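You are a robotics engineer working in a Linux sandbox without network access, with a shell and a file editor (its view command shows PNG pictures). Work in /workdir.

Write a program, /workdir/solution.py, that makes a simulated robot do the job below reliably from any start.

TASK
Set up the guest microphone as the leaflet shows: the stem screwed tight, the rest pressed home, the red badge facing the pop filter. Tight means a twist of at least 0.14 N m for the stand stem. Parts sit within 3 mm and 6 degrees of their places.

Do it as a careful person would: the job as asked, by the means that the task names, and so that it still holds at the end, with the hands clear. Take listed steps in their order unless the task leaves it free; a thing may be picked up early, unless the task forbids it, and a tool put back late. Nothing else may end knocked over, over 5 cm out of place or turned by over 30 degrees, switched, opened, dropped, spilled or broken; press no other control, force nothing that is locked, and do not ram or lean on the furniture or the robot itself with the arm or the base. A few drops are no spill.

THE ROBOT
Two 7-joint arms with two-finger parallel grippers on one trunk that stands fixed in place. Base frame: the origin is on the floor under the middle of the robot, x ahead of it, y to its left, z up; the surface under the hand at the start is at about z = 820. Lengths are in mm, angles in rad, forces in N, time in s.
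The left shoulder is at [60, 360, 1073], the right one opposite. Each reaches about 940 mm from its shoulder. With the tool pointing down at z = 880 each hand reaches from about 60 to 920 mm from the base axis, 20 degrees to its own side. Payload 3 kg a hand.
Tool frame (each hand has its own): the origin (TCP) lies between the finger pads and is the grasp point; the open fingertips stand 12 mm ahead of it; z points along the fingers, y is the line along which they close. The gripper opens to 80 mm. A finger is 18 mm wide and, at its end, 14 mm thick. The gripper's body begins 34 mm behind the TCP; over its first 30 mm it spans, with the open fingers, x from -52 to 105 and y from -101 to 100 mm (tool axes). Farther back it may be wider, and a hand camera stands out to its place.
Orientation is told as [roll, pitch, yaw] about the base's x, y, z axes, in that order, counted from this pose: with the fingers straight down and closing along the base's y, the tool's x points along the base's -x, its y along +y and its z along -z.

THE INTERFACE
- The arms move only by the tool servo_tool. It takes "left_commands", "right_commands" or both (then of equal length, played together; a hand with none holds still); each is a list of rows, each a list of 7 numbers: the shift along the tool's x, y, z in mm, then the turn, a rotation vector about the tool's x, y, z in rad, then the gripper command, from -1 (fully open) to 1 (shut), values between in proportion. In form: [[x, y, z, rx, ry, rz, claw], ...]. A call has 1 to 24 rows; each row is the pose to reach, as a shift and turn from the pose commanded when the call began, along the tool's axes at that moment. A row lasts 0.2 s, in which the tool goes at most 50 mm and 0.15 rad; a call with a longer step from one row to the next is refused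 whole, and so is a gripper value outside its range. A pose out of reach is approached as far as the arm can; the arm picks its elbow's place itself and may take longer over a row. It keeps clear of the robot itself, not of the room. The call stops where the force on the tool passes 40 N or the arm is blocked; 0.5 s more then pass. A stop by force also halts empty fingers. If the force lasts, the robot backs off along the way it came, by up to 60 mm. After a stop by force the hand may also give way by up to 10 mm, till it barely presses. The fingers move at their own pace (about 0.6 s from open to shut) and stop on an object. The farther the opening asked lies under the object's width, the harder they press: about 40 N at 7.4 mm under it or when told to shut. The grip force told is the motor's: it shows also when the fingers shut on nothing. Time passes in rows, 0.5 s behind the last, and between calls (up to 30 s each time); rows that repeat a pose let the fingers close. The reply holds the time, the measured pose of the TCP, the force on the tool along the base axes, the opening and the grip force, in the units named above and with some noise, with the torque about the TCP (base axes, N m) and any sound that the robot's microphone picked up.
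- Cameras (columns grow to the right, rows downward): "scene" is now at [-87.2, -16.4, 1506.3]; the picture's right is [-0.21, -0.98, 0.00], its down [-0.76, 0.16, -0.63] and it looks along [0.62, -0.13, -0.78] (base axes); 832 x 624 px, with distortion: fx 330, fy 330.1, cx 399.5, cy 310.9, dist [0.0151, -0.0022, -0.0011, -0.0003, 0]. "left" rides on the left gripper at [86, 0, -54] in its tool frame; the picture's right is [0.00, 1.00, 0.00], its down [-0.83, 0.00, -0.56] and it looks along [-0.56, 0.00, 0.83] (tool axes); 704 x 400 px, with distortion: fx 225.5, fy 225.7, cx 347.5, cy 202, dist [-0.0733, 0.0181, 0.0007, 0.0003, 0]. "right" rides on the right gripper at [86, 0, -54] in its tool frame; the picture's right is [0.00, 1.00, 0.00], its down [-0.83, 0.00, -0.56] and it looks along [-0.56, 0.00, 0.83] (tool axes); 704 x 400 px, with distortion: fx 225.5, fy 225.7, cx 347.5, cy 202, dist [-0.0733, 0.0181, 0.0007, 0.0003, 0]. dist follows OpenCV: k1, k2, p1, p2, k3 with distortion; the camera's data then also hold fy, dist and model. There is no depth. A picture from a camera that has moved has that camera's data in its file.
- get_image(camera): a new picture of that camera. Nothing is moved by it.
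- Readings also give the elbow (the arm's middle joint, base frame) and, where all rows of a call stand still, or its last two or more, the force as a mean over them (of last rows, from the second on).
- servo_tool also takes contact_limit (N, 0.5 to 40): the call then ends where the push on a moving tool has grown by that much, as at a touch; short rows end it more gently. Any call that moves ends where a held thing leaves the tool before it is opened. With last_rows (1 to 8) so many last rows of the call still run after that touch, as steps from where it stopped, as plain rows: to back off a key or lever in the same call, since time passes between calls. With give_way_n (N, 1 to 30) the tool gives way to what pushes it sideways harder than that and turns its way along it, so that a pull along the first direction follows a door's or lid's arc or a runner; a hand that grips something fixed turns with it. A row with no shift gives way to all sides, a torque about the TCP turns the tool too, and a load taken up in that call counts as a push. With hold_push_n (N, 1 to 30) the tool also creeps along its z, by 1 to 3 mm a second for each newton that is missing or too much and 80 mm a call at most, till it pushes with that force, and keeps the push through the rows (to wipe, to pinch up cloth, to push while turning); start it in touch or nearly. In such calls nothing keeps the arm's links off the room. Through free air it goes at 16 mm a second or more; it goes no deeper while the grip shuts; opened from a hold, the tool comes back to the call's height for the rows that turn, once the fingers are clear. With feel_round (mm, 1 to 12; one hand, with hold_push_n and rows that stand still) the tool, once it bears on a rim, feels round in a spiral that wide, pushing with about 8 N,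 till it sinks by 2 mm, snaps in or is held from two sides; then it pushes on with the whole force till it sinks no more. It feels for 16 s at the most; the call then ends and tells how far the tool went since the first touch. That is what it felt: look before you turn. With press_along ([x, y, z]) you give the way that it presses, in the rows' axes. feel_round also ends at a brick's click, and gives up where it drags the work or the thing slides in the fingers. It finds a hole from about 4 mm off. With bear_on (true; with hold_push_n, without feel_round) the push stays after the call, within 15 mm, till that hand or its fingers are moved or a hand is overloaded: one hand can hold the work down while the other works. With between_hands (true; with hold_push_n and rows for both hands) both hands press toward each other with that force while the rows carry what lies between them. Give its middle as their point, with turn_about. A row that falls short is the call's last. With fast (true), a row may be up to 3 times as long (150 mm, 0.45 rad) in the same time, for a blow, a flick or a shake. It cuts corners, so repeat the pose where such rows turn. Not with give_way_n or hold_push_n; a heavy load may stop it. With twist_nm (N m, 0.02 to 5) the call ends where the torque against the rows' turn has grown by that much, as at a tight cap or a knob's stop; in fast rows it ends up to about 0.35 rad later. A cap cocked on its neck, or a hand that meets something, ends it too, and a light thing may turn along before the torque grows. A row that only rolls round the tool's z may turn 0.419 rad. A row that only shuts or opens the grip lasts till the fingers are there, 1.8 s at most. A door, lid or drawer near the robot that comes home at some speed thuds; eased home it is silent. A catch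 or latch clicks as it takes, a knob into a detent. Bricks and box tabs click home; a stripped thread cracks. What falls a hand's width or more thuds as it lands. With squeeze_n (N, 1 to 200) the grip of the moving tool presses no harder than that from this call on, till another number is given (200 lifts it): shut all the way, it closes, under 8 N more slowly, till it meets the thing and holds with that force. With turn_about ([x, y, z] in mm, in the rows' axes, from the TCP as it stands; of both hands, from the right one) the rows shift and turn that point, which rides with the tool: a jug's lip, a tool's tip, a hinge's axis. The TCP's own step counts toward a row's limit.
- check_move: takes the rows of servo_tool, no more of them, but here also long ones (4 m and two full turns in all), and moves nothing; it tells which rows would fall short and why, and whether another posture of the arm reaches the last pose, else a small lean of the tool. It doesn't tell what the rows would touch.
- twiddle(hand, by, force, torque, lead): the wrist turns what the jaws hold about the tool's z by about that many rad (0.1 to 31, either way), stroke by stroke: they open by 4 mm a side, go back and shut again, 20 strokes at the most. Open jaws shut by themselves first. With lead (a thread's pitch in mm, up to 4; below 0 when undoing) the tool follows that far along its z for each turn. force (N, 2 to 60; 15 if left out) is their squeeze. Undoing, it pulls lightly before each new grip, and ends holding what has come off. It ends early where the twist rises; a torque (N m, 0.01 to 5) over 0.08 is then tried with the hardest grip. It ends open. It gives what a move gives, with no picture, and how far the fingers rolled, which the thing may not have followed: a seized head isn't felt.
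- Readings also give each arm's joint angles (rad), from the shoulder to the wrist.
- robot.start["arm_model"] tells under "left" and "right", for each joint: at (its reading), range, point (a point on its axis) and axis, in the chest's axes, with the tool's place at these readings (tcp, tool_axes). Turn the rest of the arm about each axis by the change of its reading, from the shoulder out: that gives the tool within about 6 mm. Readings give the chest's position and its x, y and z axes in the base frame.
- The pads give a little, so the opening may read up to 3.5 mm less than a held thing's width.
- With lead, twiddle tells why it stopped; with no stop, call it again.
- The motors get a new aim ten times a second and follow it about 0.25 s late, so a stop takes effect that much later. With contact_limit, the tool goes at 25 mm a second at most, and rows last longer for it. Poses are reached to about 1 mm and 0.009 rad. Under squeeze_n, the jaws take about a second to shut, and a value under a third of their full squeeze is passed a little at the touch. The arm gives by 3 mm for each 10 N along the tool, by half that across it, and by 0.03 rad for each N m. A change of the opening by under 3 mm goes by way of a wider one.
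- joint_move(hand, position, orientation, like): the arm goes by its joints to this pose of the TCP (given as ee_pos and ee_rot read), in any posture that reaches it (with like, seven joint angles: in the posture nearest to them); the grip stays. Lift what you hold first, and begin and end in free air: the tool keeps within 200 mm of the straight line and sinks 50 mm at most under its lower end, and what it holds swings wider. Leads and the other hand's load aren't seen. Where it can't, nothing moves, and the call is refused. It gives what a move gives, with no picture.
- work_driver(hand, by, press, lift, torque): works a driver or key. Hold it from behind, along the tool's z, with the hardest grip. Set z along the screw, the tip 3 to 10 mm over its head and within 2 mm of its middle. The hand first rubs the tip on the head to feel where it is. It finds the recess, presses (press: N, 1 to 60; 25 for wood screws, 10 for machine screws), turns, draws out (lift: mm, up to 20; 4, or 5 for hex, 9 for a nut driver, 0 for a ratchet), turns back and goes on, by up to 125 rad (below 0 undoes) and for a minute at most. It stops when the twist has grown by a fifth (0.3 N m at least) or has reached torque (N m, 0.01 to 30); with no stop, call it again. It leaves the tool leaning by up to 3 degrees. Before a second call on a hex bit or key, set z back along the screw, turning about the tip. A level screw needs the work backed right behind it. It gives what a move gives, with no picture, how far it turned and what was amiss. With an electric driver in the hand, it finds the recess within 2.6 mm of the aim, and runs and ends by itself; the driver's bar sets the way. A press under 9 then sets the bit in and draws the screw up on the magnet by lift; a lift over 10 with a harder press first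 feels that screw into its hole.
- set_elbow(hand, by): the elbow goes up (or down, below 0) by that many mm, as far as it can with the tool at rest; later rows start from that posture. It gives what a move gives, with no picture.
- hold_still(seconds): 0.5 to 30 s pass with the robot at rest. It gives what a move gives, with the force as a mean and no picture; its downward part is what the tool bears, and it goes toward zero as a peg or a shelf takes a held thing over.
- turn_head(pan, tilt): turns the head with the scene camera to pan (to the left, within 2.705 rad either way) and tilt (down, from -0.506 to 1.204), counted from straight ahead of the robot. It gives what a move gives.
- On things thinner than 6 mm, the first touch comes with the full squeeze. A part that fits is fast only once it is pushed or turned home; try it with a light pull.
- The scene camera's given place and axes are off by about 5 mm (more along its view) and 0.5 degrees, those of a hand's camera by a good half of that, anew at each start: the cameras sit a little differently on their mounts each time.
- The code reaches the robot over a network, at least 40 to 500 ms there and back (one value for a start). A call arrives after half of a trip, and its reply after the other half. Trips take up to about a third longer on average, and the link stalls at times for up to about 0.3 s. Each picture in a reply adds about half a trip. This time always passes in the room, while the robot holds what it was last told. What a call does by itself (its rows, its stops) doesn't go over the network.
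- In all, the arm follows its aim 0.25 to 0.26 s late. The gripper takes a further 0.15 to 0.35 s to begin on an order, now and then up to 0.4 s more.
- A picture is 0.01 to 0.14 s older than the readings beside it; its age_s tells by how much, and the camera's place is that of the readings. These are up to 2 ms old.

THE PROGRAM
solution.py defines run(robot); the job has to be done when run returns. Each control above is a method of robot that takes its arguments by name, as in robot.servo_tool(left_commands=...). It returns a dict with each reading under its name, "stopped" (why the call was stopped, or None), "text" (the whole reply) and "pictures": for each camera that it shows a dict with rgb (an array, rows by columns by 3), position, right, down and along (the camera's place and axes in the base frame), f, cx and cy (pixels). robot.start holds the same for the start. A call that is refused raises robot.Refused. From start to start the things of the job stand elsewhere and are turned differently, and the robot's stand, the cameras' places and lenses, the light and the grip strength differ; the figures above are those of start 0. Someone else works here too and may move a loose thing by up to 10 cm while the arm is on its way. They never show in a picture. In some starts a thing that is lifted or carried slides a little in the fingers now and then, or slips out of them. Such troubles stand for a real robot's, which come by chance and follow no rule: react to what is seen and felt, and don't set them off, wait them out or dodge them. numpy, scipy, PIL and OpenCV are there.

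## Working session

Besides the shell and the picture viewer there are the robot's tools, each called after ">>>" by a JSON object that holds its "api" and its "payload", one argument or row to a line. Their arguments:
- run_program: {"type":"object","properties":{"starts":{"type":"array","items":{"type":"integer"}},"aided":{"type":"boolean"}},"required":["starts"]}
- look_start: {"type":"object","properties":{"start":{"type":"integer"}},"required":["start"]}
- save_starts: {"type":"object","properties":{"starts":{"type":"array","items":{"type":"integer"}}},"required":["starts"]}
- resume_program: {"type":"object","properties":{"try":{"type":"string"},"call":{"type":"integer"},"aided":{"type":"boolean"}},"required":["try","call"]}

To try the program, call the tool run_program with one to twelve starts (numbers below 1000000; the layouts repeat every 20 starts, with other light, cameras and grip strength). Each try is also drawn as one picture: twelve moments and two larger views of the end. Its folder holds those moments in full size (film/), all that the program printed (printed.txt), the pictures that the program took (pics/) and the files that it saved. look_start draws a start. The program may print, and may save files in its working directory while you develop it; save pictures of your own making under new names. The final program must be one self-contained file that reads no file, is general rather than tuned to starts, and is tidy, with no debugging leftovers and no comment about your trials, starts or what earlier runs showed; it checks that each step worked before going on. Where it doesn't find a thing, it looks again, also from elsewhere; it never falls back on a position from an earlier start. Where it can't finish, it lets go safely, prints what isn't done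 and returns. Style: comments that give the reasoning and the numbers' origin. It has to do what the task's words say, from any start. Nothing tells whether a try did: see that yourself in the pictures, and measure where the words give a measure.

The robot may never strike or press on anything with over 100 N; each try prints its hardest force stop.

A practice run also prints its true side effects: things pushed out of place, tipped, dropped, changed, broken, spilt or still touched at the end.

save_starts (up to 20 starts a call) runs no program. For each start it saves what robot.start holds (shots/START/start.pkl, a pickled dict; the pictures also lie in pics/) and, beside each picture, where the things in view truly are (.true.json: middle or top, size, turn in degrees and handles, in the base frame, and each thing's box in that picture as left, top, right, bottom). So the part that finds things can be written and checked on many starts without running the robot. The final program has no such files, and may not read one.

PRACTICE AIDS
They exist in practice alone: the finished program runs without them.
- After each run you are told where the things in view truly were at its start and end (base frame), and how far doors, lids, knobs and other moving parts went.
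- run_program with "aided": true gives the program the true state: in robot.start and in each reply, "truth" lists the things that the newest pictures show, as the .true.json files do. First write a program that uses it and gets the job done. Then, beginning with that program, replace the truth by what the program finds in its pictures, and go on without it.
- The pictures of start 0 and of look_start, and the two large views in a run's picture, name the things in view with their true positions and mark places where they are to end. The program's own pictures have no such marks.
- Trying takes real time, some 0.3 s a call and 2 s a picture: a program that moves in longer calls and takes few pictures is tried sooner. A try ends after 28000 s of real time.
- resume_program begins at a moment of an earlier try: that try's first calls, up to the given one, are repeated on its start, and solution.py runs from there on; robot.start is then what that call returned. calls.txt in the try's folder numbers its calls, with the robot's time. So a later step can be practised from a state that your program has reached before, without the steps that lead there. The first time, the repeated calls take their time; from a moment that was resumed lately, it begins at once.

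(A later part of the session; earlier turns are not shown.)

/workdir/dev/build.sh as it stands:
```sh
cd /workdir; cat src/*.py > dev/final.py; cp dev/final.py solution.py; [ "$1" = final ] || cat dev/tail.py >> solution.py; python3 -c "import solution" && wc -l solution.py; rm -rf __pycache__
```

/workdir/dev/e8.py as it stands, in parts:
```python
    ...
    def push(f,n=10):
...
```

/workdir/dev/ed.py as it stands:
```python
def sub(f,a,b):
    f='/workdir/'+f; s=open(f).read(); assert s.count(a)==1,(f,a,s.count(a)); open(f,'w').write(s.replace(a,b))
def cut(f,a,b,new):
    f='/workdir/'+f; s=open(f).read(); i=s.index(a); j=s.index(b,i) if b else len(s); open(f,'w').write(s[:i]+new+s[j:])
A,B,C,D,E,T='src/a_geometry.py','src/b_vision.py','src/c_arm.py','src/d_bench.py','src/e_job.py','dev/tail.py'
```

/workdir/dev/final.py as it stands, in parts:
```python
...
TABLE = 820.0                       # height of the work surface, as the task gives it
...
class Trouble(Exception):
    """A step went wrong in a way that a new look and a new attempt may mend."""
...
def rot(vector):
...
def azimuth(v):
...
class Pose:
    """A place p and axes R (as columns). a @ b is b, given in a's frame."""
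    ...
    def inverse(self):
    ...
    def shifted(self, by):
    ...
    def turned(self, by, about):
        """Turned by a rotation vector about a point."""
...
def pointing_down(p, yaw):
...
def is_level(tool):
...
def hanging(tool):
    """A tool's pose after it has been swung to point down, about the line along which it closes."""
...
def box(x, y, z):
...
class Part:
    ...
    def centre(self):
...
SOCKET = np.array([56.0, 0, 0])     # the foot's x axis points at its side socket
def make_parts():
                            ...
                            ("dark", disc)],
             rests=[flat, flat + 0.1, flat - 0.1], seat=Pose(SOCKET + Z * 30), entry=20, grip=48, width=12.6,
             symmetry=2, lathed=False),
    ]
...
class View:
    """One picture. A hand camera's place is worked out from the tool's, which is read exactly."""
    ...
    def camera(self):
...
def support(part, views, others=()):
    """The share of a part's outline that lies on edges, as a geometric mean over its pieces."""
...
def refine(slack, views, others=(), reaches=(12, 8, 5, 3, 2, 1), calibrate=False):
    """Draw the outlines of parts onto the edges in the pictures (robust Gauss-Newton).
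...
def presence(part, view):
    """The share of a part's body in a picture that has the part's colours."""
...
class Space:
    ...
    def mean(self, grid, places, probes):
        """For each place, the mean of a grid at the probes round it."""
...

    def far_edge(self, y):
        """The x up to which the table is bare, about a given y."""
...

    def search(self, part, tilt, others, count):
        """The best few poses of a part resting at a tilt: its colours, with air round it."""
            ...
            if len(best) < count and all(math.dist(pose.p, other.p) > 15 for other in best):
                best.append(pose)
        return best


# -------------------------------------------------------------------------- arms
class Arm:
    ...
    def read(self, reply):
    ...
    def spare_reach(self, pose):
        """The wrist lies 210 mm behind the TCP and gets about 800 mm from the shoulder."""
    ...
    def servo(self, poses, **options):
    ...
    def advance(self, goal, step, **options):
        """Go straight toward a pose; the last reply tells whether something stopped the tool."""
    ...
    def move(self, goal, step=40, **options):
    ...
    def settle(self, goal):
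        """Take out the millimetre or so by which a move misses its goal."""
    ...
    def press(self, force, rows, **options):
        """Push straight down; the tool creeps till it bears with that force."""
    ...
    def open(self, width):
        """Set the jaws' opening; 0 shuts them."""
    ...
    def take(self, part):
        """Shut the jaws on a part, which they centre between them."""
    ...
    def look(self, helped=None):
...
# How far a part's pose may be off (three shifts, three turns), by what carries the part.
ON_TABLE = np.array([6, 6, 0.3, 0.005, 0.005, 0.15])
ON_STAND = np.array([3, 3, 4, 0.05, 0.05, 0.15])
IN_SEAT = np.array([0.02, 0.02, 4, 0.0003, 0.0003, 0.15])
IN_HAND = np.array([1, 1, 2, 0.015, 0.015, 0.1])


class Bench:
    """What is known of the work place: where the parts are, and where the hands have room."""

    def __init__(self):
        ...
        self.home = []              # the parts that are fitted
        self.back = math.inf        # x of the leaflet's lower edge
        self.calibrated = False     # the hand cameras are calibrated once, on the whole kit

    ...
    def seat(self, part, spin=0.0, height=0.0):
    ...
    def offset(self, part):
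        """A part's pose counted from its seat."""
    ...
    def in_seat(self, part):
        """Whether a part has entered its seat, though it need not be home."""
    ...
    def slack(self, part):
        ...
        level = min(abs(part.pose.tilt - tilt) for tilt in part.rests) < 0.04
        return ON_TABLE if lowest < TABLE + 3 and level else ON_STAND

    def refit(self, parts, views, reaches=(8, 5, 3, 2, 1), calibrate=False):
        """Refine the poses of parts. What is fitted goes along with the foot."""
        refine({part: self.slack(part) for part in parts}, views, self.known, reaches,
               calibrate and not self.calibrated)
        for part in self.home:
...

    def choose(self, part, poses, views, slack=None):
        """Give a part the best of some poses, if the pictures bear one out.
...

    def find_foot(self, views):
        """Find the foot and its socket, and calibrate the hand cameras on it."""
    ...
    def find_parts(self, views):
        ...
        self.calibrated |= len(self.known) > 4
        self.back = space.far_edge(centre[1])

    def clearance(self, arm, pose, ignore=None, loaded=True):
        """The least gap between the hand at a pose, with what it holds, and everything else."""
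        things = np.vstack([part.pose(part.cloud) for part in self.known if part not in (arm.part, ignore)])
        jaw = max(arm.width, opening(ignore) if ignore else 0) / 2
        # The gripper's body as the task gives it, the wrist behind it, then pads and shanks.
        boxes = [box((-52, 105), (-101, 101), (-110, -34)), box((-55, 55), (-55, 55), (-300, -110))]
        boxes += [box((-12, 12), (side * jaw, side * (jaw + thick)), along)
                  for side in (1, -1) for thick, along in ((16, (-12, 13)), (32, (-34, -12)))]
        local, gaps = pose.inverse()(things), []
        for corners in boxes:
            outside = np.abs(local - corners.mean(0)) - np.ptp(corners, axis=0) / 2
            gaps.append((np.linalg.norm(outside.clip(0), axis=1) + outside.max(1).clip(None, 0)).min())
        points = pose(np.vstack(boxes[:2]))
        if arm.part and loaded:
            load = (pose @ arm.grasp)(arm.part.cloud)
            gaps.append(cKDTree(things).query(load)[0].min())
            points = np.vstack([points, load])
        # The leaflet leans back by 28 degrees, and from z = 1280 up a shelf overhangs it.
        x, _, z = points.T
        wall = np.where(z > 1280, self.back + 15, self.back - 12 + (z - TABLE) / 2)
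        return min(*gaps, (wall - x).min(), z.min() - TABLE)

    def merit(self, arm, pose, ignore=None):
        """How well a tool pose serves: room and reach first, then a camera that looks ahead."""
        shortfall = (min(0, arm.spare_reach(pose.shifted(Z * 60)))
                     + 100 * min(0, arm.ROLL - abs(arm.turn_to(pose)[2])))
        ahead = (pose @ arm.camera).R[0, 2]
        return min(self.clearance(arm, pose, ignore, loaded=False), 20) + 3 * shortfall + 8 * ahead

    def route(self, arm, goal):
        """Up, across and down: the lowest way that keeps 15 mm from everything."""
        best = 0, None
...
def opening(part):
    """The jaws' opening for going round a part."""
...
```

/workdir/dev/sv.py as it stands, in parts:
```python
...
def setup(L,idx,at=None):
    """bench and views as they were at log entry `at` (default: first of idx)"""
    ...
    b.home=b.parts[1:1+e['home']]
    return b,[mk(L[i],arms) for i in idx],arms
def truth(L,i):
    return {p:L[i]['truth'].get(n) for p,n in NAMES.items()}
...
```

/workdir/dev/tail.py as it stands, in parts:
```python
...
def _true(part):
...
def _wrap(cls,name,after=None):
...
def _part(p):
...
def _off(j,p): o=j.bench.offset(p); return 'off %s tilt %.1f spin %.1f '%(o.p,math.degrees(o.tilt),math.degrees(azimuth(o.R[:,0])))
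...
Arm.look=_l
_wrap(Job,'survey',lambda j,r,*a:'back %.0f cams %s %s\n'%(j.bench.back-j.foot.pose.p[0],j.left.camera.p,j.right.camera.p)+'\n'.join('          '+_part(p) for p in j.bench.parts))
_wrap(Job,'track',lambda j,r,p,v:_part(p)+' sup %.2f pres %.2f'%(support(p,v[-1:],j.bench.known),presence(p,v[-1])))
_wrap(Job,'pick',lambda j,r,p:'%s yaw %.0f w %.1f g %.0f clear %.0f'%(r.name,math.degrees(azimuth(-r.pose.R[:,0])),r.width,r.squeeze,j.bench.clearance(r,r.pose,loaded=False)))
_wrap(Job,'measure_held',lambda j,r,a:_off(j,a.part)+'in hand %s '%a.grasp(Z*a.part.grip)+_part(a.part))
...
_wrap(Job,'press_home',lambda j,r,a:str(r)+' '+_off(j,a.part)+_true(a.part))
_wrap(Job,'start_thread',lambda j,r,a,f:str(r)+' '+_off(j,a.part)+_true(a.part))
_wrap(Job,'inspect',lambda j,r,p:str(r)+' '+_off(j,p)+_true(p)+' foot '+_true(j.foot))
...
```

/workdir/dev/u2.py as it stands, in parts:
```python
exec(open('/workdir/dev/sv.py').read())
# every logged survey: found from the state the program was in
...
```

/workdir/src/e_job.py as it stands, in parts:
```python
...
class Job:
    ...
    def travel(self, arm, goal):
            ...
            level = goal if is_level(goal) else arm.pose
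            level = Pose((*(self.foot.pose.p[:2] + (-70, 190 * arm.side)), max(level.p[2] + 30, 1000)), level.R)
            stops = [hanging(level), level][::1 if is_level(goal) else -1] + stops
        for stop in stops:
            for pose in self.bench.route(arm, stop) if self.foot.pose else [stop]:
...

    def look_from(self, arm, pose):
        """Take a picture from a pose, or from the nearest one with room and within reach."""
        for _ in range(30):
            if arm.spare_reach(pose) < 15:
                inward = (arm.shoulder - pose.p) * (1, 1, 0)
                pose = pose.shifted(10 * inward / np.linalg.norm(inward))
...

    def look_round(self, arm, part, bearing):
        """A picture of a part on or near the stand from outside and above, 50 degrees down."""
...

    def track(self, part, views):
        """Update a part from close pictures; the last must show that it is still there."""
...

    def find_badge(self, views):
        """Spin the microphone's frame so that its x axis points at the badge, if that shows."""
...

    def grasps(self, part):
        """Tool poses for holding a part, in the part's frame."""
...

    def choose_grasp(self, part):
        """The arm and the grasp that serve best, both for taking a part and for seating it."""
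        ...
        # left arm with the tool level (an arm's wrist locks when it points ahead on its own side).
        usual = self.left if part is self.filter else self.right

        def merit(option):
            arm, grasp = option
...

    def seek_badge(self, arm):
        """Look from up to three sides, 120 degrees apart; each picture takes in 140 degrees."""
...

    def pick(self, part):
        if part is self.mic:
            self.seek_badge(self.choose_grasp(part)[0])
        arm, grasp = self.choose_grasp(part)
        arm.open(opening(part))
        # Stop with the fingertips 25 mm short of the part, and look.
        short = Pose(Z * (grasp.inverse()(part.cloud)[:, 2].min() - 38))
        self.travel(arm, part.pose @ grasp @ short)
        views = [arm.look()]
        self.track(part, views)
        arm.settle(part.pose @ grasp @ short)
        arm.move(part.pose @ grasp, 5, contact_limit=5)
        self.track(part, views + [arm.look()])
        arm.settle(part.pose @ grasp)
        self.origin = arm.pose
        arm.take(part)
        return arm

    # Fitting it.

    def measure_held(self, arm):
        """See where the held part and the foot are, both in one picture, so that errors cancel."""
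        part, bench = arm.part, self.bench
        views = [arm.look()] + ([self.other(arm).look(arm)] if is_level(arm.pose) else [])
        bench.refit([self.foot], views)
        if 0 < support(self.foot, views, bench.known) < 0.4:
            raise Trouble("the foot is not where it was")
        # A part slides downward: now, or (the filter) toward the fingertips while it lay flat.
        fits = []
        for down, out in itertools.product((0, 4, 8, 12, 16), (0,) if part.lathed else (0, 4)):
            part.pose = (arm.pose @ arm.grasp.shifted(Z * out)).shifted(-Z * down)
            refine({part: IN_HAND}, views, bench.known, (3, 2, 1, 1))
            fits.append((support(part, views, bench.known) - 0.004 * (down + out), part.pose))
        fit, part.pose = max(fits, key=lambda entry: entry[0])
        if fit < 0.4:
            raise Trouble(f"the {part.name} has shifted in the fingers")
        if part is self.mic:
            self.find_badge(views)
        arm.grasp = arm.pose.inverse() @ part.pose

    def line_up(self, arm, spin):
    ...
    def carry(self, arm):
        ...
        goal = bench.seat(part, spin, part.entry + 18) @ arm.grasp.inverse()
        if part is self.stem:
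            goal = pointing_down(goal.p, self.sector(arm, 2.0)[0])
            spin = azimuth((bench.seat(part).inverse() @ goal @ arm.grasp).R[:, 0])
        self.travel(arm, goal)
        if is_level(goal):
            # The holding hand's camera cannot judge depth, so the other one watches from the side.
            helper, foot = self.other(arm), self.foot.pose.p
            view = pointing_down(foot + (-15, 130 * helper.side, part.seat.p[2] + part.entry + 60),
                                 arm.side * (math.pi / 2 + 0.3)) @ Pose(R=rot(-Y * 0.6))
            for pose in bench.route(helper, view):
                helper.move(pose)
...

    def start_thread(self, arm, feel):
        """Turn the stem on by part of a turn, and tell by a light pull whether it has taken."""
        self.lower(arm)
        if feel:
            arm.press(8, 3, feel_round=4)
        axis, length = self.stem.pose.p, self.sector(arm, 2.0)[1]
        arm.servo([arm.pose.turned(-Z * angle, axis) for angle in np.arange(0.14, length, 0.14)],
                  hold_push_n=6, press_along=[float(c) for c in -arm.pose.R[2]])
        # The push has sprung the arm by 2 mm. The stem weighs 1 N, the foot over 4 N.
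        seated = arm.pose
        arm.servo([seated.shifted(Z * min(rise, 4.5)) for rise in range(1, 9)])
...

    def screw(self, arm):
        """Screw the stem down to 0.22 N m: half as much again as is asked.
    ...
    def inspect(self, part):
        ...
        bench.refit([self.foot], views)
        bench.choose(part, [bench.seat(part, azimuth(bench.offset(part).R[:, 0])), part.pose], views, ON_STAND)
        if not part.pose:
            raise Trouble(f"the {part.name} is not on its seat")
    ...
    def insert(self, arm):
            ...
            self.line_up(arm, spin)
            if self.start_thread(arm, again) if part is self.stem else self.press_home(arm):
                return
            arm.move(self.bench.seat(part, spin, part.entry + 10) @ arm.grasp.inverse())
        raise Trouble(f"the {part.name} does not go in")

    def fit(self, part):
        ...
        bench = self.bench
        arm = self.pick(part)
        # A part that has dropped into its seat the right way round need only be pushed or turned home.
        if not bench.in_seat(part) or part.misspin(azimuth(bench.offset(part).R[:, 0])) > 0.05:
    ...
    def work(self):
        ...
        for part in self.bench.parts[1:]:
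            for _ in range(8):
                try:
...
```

View /workdir/view/a.png

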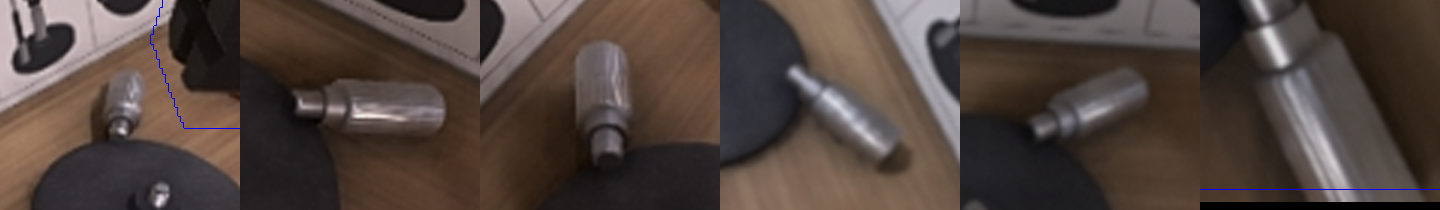

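```bash
cd /workdir && python3 - <<'EOF'
exec(open('dev/ed.py').read())
sub(A,"rests=[flat, flat + 0.1, flat - 0.1], seat=Pose(SOCKET","rests=[flat], seat=Pose(SOCKET")
cut(B,"    def far_edge(","    def search(",'''    def bare(self, y):
        """The x from which and up to which the table's wood shows, about a given y."""
        wood = self.empty[:, np.abs(self.cells[0, :, 0, 1] - y) < 120, 0]
        x = self.cells[:, 0, 0, 0]
        return np.median(x[wood.argmax(0)]), np.median(x[::-1][wood[::-1].argmax(0)])

''')
sub(B,'''                best.append(pose)
        return best
''','''                best.append(pose)
        # The colours do not always tell one end of a lying part from the other.
        return [pose.turned(Z * flip, pose(part.middle)) for pose in best for flip in (0, math.pi)[:len(turns)]]
''')
sub(D,"ON_TABLE = np.array([6, 6, 0.3, 0.005, 0.005, 0.15])","ON_TABLE = np.array([6, 6, 0.1, 0.0003, 0.0003, 0.15])")
sub(D,"ON_STAND = np.array([3, 3, 4, 0.05, 0.05, 0.15])","ANYHOW = np.array([4, 4, 4, 0.1, 0.1, 0.15])")
sub(D,"IN_HAND = np","UNMOVED = np.array([0.1, 0.1, 0.02, 0.0003, 0.0003, 0.001])\nIN_HAND = np")
sub(D,'''        self.back = math.inf        # x of the leaflet's lower edge
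''','''        self.front, self.back = 0, math.inf     # x of the table's edge and of the leaflet's lower edge
''')
sub(D,"        self.back = space.far_edge(centre[1])","        self.front, self.back = space.bare(centre[1])")
sub(D,"level else ON_STAND","level else ANYHOW")
cut(D,"    def choose(","    def find_foot",'''    def choose(self, part, poses, views):
        """Give a part the best of some poses, if the pictures bear one out.

        Right poses have 55 to 90 % of their outline on edges, wrong ones mostly under 45 %.
        Each is tried as it would rest and then, at a handicap, as it might lean on something.
        """
        best = 0.47, None
        for part.pose in poses:
            for slack, handicap in ((self.slack(part), 0), (ANYHOW, 0.06)):
                refine({part: slack}, views, self.known)
                fit = support(part, views, self.known) - handicap
                if fit > 0.66:
                    return
                best = max(best, (fit, part.pose), key=lambda entry: entry[0])
                if fit < 0.15:
                    break
        part.pose = best[1]

''')
cut(D,"    def clearance(","    def merit(",'''    def clearance(self, arm, pose, ignore=None, loaded=True):
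        """The least gap between the hand at a pose, with what it holds, and everything else."""
        things = np.vstack([part.pose(part.cloud) for part in self.known if part not in (arm.part, ignore)])
        jaw = (opening(ignore) if ignore else arm.width) / 2
        boxes = HAND + [box((-12, 12), (side * jaw, side * (jaw + thick)), along)       # pads and shanks
                        for side in (1, -1) for thick, along in ((16, (-12, 13)), (32, (-34, -12)))]
        local, gaps = pose.inverse()(things), []
        for corners in boxes:
            outside = np.abs(local - corners.mean(0)) - np.ptp(corners, axis=0) / 2
            gaps.append((np.linalg.norm(outside.clip(0), axis=1) + outside.max(1).clip(None, 0)).min())
        points = pose(np.vstack(HAND))
        if arm.part and loaded:
            load = (pose @ arm.grasp)(arm.part.cloud)
            gaps.append(cKDTree(things).query(load)[0].min())
            points = np.vstack([points, load])
        # The leaflet leans back by 28 degrees, and from z = 1280 up a shelf overhangs it.
        x, _, z = points.T
        wall = np.where(z > 1280, self.back + 15, self.back - 12 + (z - TABLE) / 2)
        return min(*gaps, (wall - x).min(), z.min() - TABLE)

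    def make_room(self, arm, pose):
        """The nearest pose, higher up or closer to the arm, that has room and is within reach."""
        for _ in range(40):
            if arm.spare_reach(pose) < 15:
                inward = (arm.shoulder - pose.p) * (1, 1, 0)
                pose = pose.shifted(10 * inward / np.linalg.norm(inward))
            elif self.clearance(arm, pose) < 20:
                pose = pose.shifted((-3, 0, 10))
        return pose

''')
sub(D,"\n\nclass Bench:",'''
# The gripper's body within the bounds that the task gives: the crosswise housing, the narrower
# camera mount, and the wrist behind them.
HAND = [box((-33, 33), (-102, 102), (-110, -34)), box((-52, 106), (-40, 40), (-110, -34)),
        box((-55, 55), (-55, 55), (-300, -110))]


class Bench:''')
cut(E,"    def look_from(","    def look_round",'''    def look_from(self, arm, pose):
        self.travel(arm, self.bench.make_room(arm, pose))
        return arm.look()

''')
sub(E,'''            level = Pose((*(self.foot.pose.p[:2] + (-70, 190 * arm.side)), max(level.p[2] + 30, 1000)), level.R)
            stops = [hanging(level), level][::1 if is_level(goal) else -1] + stops
''','''            level = Pose((*(self.foot.pose.p[:2] + (-70, 190 * arm.side)), 1000), level.R)
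            swing = [self.bench.make_room(arm, pose) for pose in (hanging(level), level)]
            stops = swing[::1 if is_level(goal) else -1] + stops
''')
cut(E,"    def grasps(","    def choose_grasp",'''    def fallen(self, part):
        return part.lathed and part.pose.tilt > 0.6

    def grasps(self, part):
        """Tool poses for holding a part, in the part's frame."""
        if part is self.filter:
            # Across the handle, camera toward the disc; 8 mm short, so that the tips clear the table.
            across = Pose((-8, 0, part.grip), np.array([Z, -Y, X]).T)
            return [Pose(R=rot(Z * spin)) @ across for spin in (0, math.pi)]
        if not self.fallen(part):
            return [pointing_down(Z * part.grip, yaw) for yaw in np.radians(range(0, 360, 6))]
        # From above with the camera toward the part's top end, which can then be swung up. The
        # tool leans that way if it can, so that it need not be swung quite level.
        top, options = azimuth(part.pose.R[:, 2]), []
        for yaw in np.arange(0, 6, 0.5) if part.pose.tilt > 2.8 else [top + math.pi]:
            for lean in (0.35, 0.17, 0, -0.17):
                tool = pointing_down(part.pose(Z * part.grip), yaw) @ Pose(R=rot(-Y * lean))
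                reaches_back = tool.inverse()(part.pose(part.cloud))[:, 2].min()
                short = max(0, TABLE + 17 - tool.p[2], -30 - reaches_back)
                if lean + math.pi / 2 - part.pose.tilt < 0.55:
                    options.append(part.pose.inverse() @ tool @ Pose(-Z * short))
        return options or [pointing_down(Z * part.grip, yaw) for yaw in range(6)]

''')
cut(E,"        usual = self.left if","    def seek_badge",'''        usual = self.left if part is self.filter or self.fallen(part) else self.right

        def merit(option):
            arm, grasp = option
            score = bench.merit(arm, part.pose @ grasp, part) + 10 * (arm is usual)
            if self.fallen(part):
                return score - 20 * grasp.R[2, 2]
            if part is self.mic:
                return score + 2 * bench.merit(arm, bench.seat(part) @ grasp, part)
            return score

        return max(itertools.product(self.arms, self.grasps(part)), key=merit)

''')
cut(E,"    def pick(self, part):","    # Fitting it.",'''    def pick(self, part):
        """Take hold of a part. Returns the arm that holds it."""
        bench = self.bench
        if part is self.mic and not self.fallen(part):
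            self.seek_badge(self.choose_grasp(part)[0])
        arm, grasp = self.choose_grasp(part)
        arm.open(opening(part))
        # Stop with the fingertips 25 mm short of the part, look, and look again before shutting.
        short = Pose(Z * (grasp.inverse()(part.cloud)[:, 2].min() - 38))
        self.travel(arm, part.pose @ grasp @ short)
        views = [arm.look()]
        self.track(part, views)
        arm.settle(part.pose @ grasp @ short)
        touched = arm.advance(part.pose @ grasp, 5, contact_limit=5)["stopped"]
        if math.dist(arm.pose.p, (part.pose @ grasp).p) > 7:
            raise Trouble(f"the fingers do not get round the {part.name}")
        self.track(part, views + [arm.look()])
        arm.settle(arm.pose @ Pose(-Z) if touched else part.pose @ grasp)
        self.origin = arm.pose
        arm.take(part)
        return arm

    def stand_up(self, part):
        """Set a fallen part upright at the table's edge, where a level hand has room behind it."""
        arm, bench = self.pick(part), self.bench
        arm.move(arm.pose.shifted(Z * 25))
        axis = arm.grasp.R[:, 2]
        pitch = np.clip(math.atan2(-axis[2], axis[0]), 0, 0.55)
        tool = pointing_down((0, 0, 0), math.pi + 0.3 * arm.side) @ Pose(R=rot(Y * (math.pi / 2 - pitch)))
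        # Down till the part touches; if the hand would touch first, the part drops the last bit.
        height = TABLE - min((tool @ arm.grasp)(part.cloud)[:, 2].min() + 3, tool(np.vstack(HAND))[:, 2].min() - 4)
        spots = [tool.shifted((bench.front + 60, self.foot.pose.p[1] + aside, height))
                 for aside in range(-200, 201, 20) if abs(aside) > 90]
        spot = max(spots, key=lambda spot: min(bench.clearance(arm, spot.shifted(Z * 60)), 45)
                   + 2 * min(bench.room(part, spot.p), 70) - abs(spot.p[1] + 100 * arm.side) / 20)
        self.travel(arm, spot.shifted(Z * 25))
        arm.advance(spot, 3, contact_limit=3)
        self.withdraw(arm, part)

''')
sub(D,"    def make_room(",'''    def room(self, part, point):
        """How far, seen from above, a point is from all other parts."""
        return min(np.linalg.norm(other.pose(other.cloud)[:, :2] - point[:2], axis=1).min()
                   for other in self.known if other is not part)

    def make_room(''')
cut(E,"    def track(","    def find_badge",'''    def check_foot(self, views):
        """Make sure that the foot has stayed put, unless the hand or its load hides it."""
        self.bench.refit([self.foot], views, (2, 1), slack=UNMOVED)
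        if 0 < support(self.foot, views, self.bench.known) < 0.35:
            raise Trouble("the foot is not where it was")

    def track(self, part, views):
        """Update a part from close pictures; the last must show that it is still there."""
        if self.bench.in_seat(part):
            return self.check_foot(views)
        self.bench.refit([part], views)
        # Outline and colour match add up to over 1 where the part is, and to under 0.6 where it
        # was. A part that is just being moved still has the colour, but not the outline.
        outline = support(part, views[-1:], self.bench.known)
        if 0 < outline < 0.33 or outline + presence(part, views[-1]) < 0.75:
            raise Trouble(f"the {part.name} is not where it was")

''')
sub(D,'''reaches=(8, 5, 3, 2, 1), calibrate=False):
        """Refine the poses of parts. What is fitted goes along with the foot."""
        refine({part: self.slack(part) for part in parts}, views, self.known, reaches,
               calibrate and not self.calibrated)''','''reaches=(8, 5, 3, 2, 1), calibrate=False, slack=None):
        """Refine the poses of parts. What is fitted goes along with the foot."""
        refine({part: self.slack(part) if slack is None else slack for part in parts},
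               views, self.known, reaches, calibrate and not self.calibrated)''')
sub(E,'''        bench.refit([self.foot], views)
        if 0 < support(self.foot, views, bench.known) < 0.4:
            raise Trouble("the foot is not where it was")
''','''        self.check_foot(views)
''')
sub(E,'"""See where the held part and the foot are, both in one picture, so that errors cancel."""','"""See how the part lies in the fingers now."""')
sub(E,"part.seat.p[2] + part.entry + 60),","230),")
sub(E,"view = pointing_down(foot + (-15, 130 * helper.side,","view = pointing_down(foot + (-25, 130 * helper.side,")
sub(E,"arm.side * (math.pi / 2 + 0.3)) @","arm.side * (math.pi / 2 + 0.15)) @")
cut(E,"    def start_thread(","    def screw(",'''    def start_thread(self, arm, feel):
        """Turn the stem on by part of a turn, under a light push."""
        self.lower(arm)
        if feel:
            arm.press(8, 3, feel_round=4)
        axis, length = self.stem.pose.p, self.sector(arm, 2.0)[1]
        arm.servo([arm.pose.turned(-Z * angle, axis) for angle in np.arange(0.14, length, 0.14)],
                  hold_push_n=6, press_along=[float(c) for c in -arm.pose.R[2]])

''')
sub(E,'''            if self.start_thread(arm, again) if part is self.stem else self.press_home(arm):
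                return
            arm.move(self.bench.seat(part, spin, part.entry + 10) @ arm.grasp.inverse())
''','''            if part is self.stem:
                self.start_thread(arm, again)
            elif self.press_home(arm):
                return
            # A part that has taken hold resists a light pull: the limit counts from the push of
            # about 6 N, and the foot weighs 10 N. Otherwise the pull lifts it for another try.
            if arm.advance(arm.pose.shifted(Z * 16), 1, contact_limit=9)["stopped"]:
                return
            arm.move(self.bench.seat(part, spin, part.entry + 10) @ arm.grasp.inverse())
''')
sub(E,'''        bench.choose(part, [bench.seat(part, azimuth(bench.offset(part).R[:, 0])), part.pose], views, ON_STAND)
''','''        bench.choose(part, [bench.seat(part, azimuth(bench.offset(part).R[:, 0])), part.pose], views)
''')
sub(E,'''        arm = self.pick(part)
        # A part that has dropped''','''        if self.fallen(part):
            self.stand_up(part)
            raise Trouble(f"the {part.name} had fallen over")
        arm = self.pick(part)
        # A part that has dropped''')
sub(E,"for _ in range(8):","for _ in range(12):")
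sub(T,"_wrap(Job,'start_thread',lambda j,r,a,f:str(r)+' '+_off(j,a.part)+_true(a.part))","_wrap(Job,'start_thread',lambda j,r,a,f:_off(j,a.part)+_true(a.part))\n_wrap(Job,'stand_up',lambda j,r,p:_true(p))")
sub(T,"lambda j,r,*a:'back %.0f cams %s %s\\n'%(j.bench.back-j.foot.pose.p[0],j.left.camera.p,j.right.camera.p)+'\\n'.join('          '+_part(p) for p in j.bench.parts))","lambda j,r,*a:'edges %.0f %.0f cams %s %s\\n'%(j.bench.front-j.foot.pose.p[0],j.bench.back-j.foot.pose.p[0],j.left.camera.p,j.right.camera.p)+'\\n'.join('          '+_part(p) for p in j.bench.parts if p not in j.bench.home))")
sub('dev/sv.py',"def truth(","""def mk2(L,i,arms):
    e=L[i]; v=mk(e,arms)
    if e.get('helped'):
        h=FA(); h.pose=Pose(*e['helped'][:2]); h.width=e['helped'][2]; v=View(v.lens,v.arm,h)
    return v
def truth(""")
sub('dev/sv.py',"[mk(L[i],arms) for i in idx]","[mk2(L,i,arms) for i in idx]")
EOF
cat > dev/u5.py <<'EOF'
exec(open('/workdir/dev/sv.py').read())
# foot check in the in-hand pictures, from the true foot pose
out={}
for d in sorted(sum([glob.glob('/workdir/runs/'+a+'*') for a in sys.argv[1:]],[])):
    L=load(d.split('/')[-1])
    for i,e in enumerate(L):
        t=e['truth'].get('microphone foot')
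        if 'measure_held' not in e['tag'] or not t or abs(t['yaw']+90)>1 or t['centre'][2]!=845 or e.get('helped'): continue
        b,V,A=setup(L,[i]); b.foot.pose=Pose((*t['centre'][:2],820),rot(Z*math.pi)); p0=b.foot.pose; r=[]
        for sh in (0,40):
            b.foot.pose=p0.shifted(Y*sh); b.refit([b.foot],V,(2,1),slack=UNMOVED); r.append(support(b.foot,V,b.known))
            if not sh: r.append(math.dist(b.foot.pose.p,p0.p))
        out.setdefault(e['home'],[]).append(r)
for k,v in out.items(): v=np.array(v); print(k,len(v),'sup',(100*np.percentile(v[:,0],[0,5,20,50])).round(),'drift',np.percentile(v[:,1],[50,100]),'moved',(100*np.percentile(v[:,2],[50,100])).round())
EOF
sh dev/build.sh; python3 dev/u5.py 023 024 & python3 dev/u2.py 024_start117 023_start117 023_start119 024_start102; wait
```

```text
1245 solution.py
023 117 0 18s foot 0.7/0.81 stem 1.3/0.70 shock 0.7/0.82 micro 0.4/0.63 foam  0.6/0.87 pop f 1.2/0.64
0 26 sup [55. 56. 63. 70.] drift [0.2 0.5] moved [ 8. 11.]
1 16 sup [69. 69. 75. 82.] drift [0.2 0.4] moved [ 9. 11.]
2 23 sup [51. 62. 66. 77.] drift [0.1 0.2] moved [11. 14.]
3 19 sup [54. 67. 72. 79.] drift [0.1 0.1] moved [16. 18.]
4 38 sup [24. 43. 63. 72.] drift [0.1 0.2] moved [ 9. 17.]
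023 117 51 18s foot 0.6/0.75 pop f 9.3/0.66
023 119 0 13s foot 0.3/0.76 stem 0.7/0.68 shock 0.9/0.79 micro 0.9/0.74 foam  0.8/0.87 pop f 0.5/0.65
023 119 22 13s foot 0.8/0.68 micro 1.2/0.65 foam  0.7/0.69 pop f 0.7/0.63
023 119 56 15s foot 0.8/0.75 pop f NONE(t2,z954)
024 102 0 12s foot 0.7/0.83 stem 1.2/0.68 shock 0.7/0.83 micro 1.5/0.60 foam  0.2/0.80 pop f 1.1/0.65
start102 11 the foot was not found
024 102 90 5s foot 1.3/0.78 pop f 1.3/0.74
024 117 0 15s foot 0.7/0.79 stem 0.6/0.69 shock 0.3/0.80 micro 0.8/0.62 foam  0.5/0.82 pop f 1.5/0.61
024 117 8 9s foot 0.7/0.76 stem 4.7/0.61(t90≠82) shock 0.5/0.80 micro 1.0/0.64 foam  1.1/0.73 pop f 0.9/0.67
```

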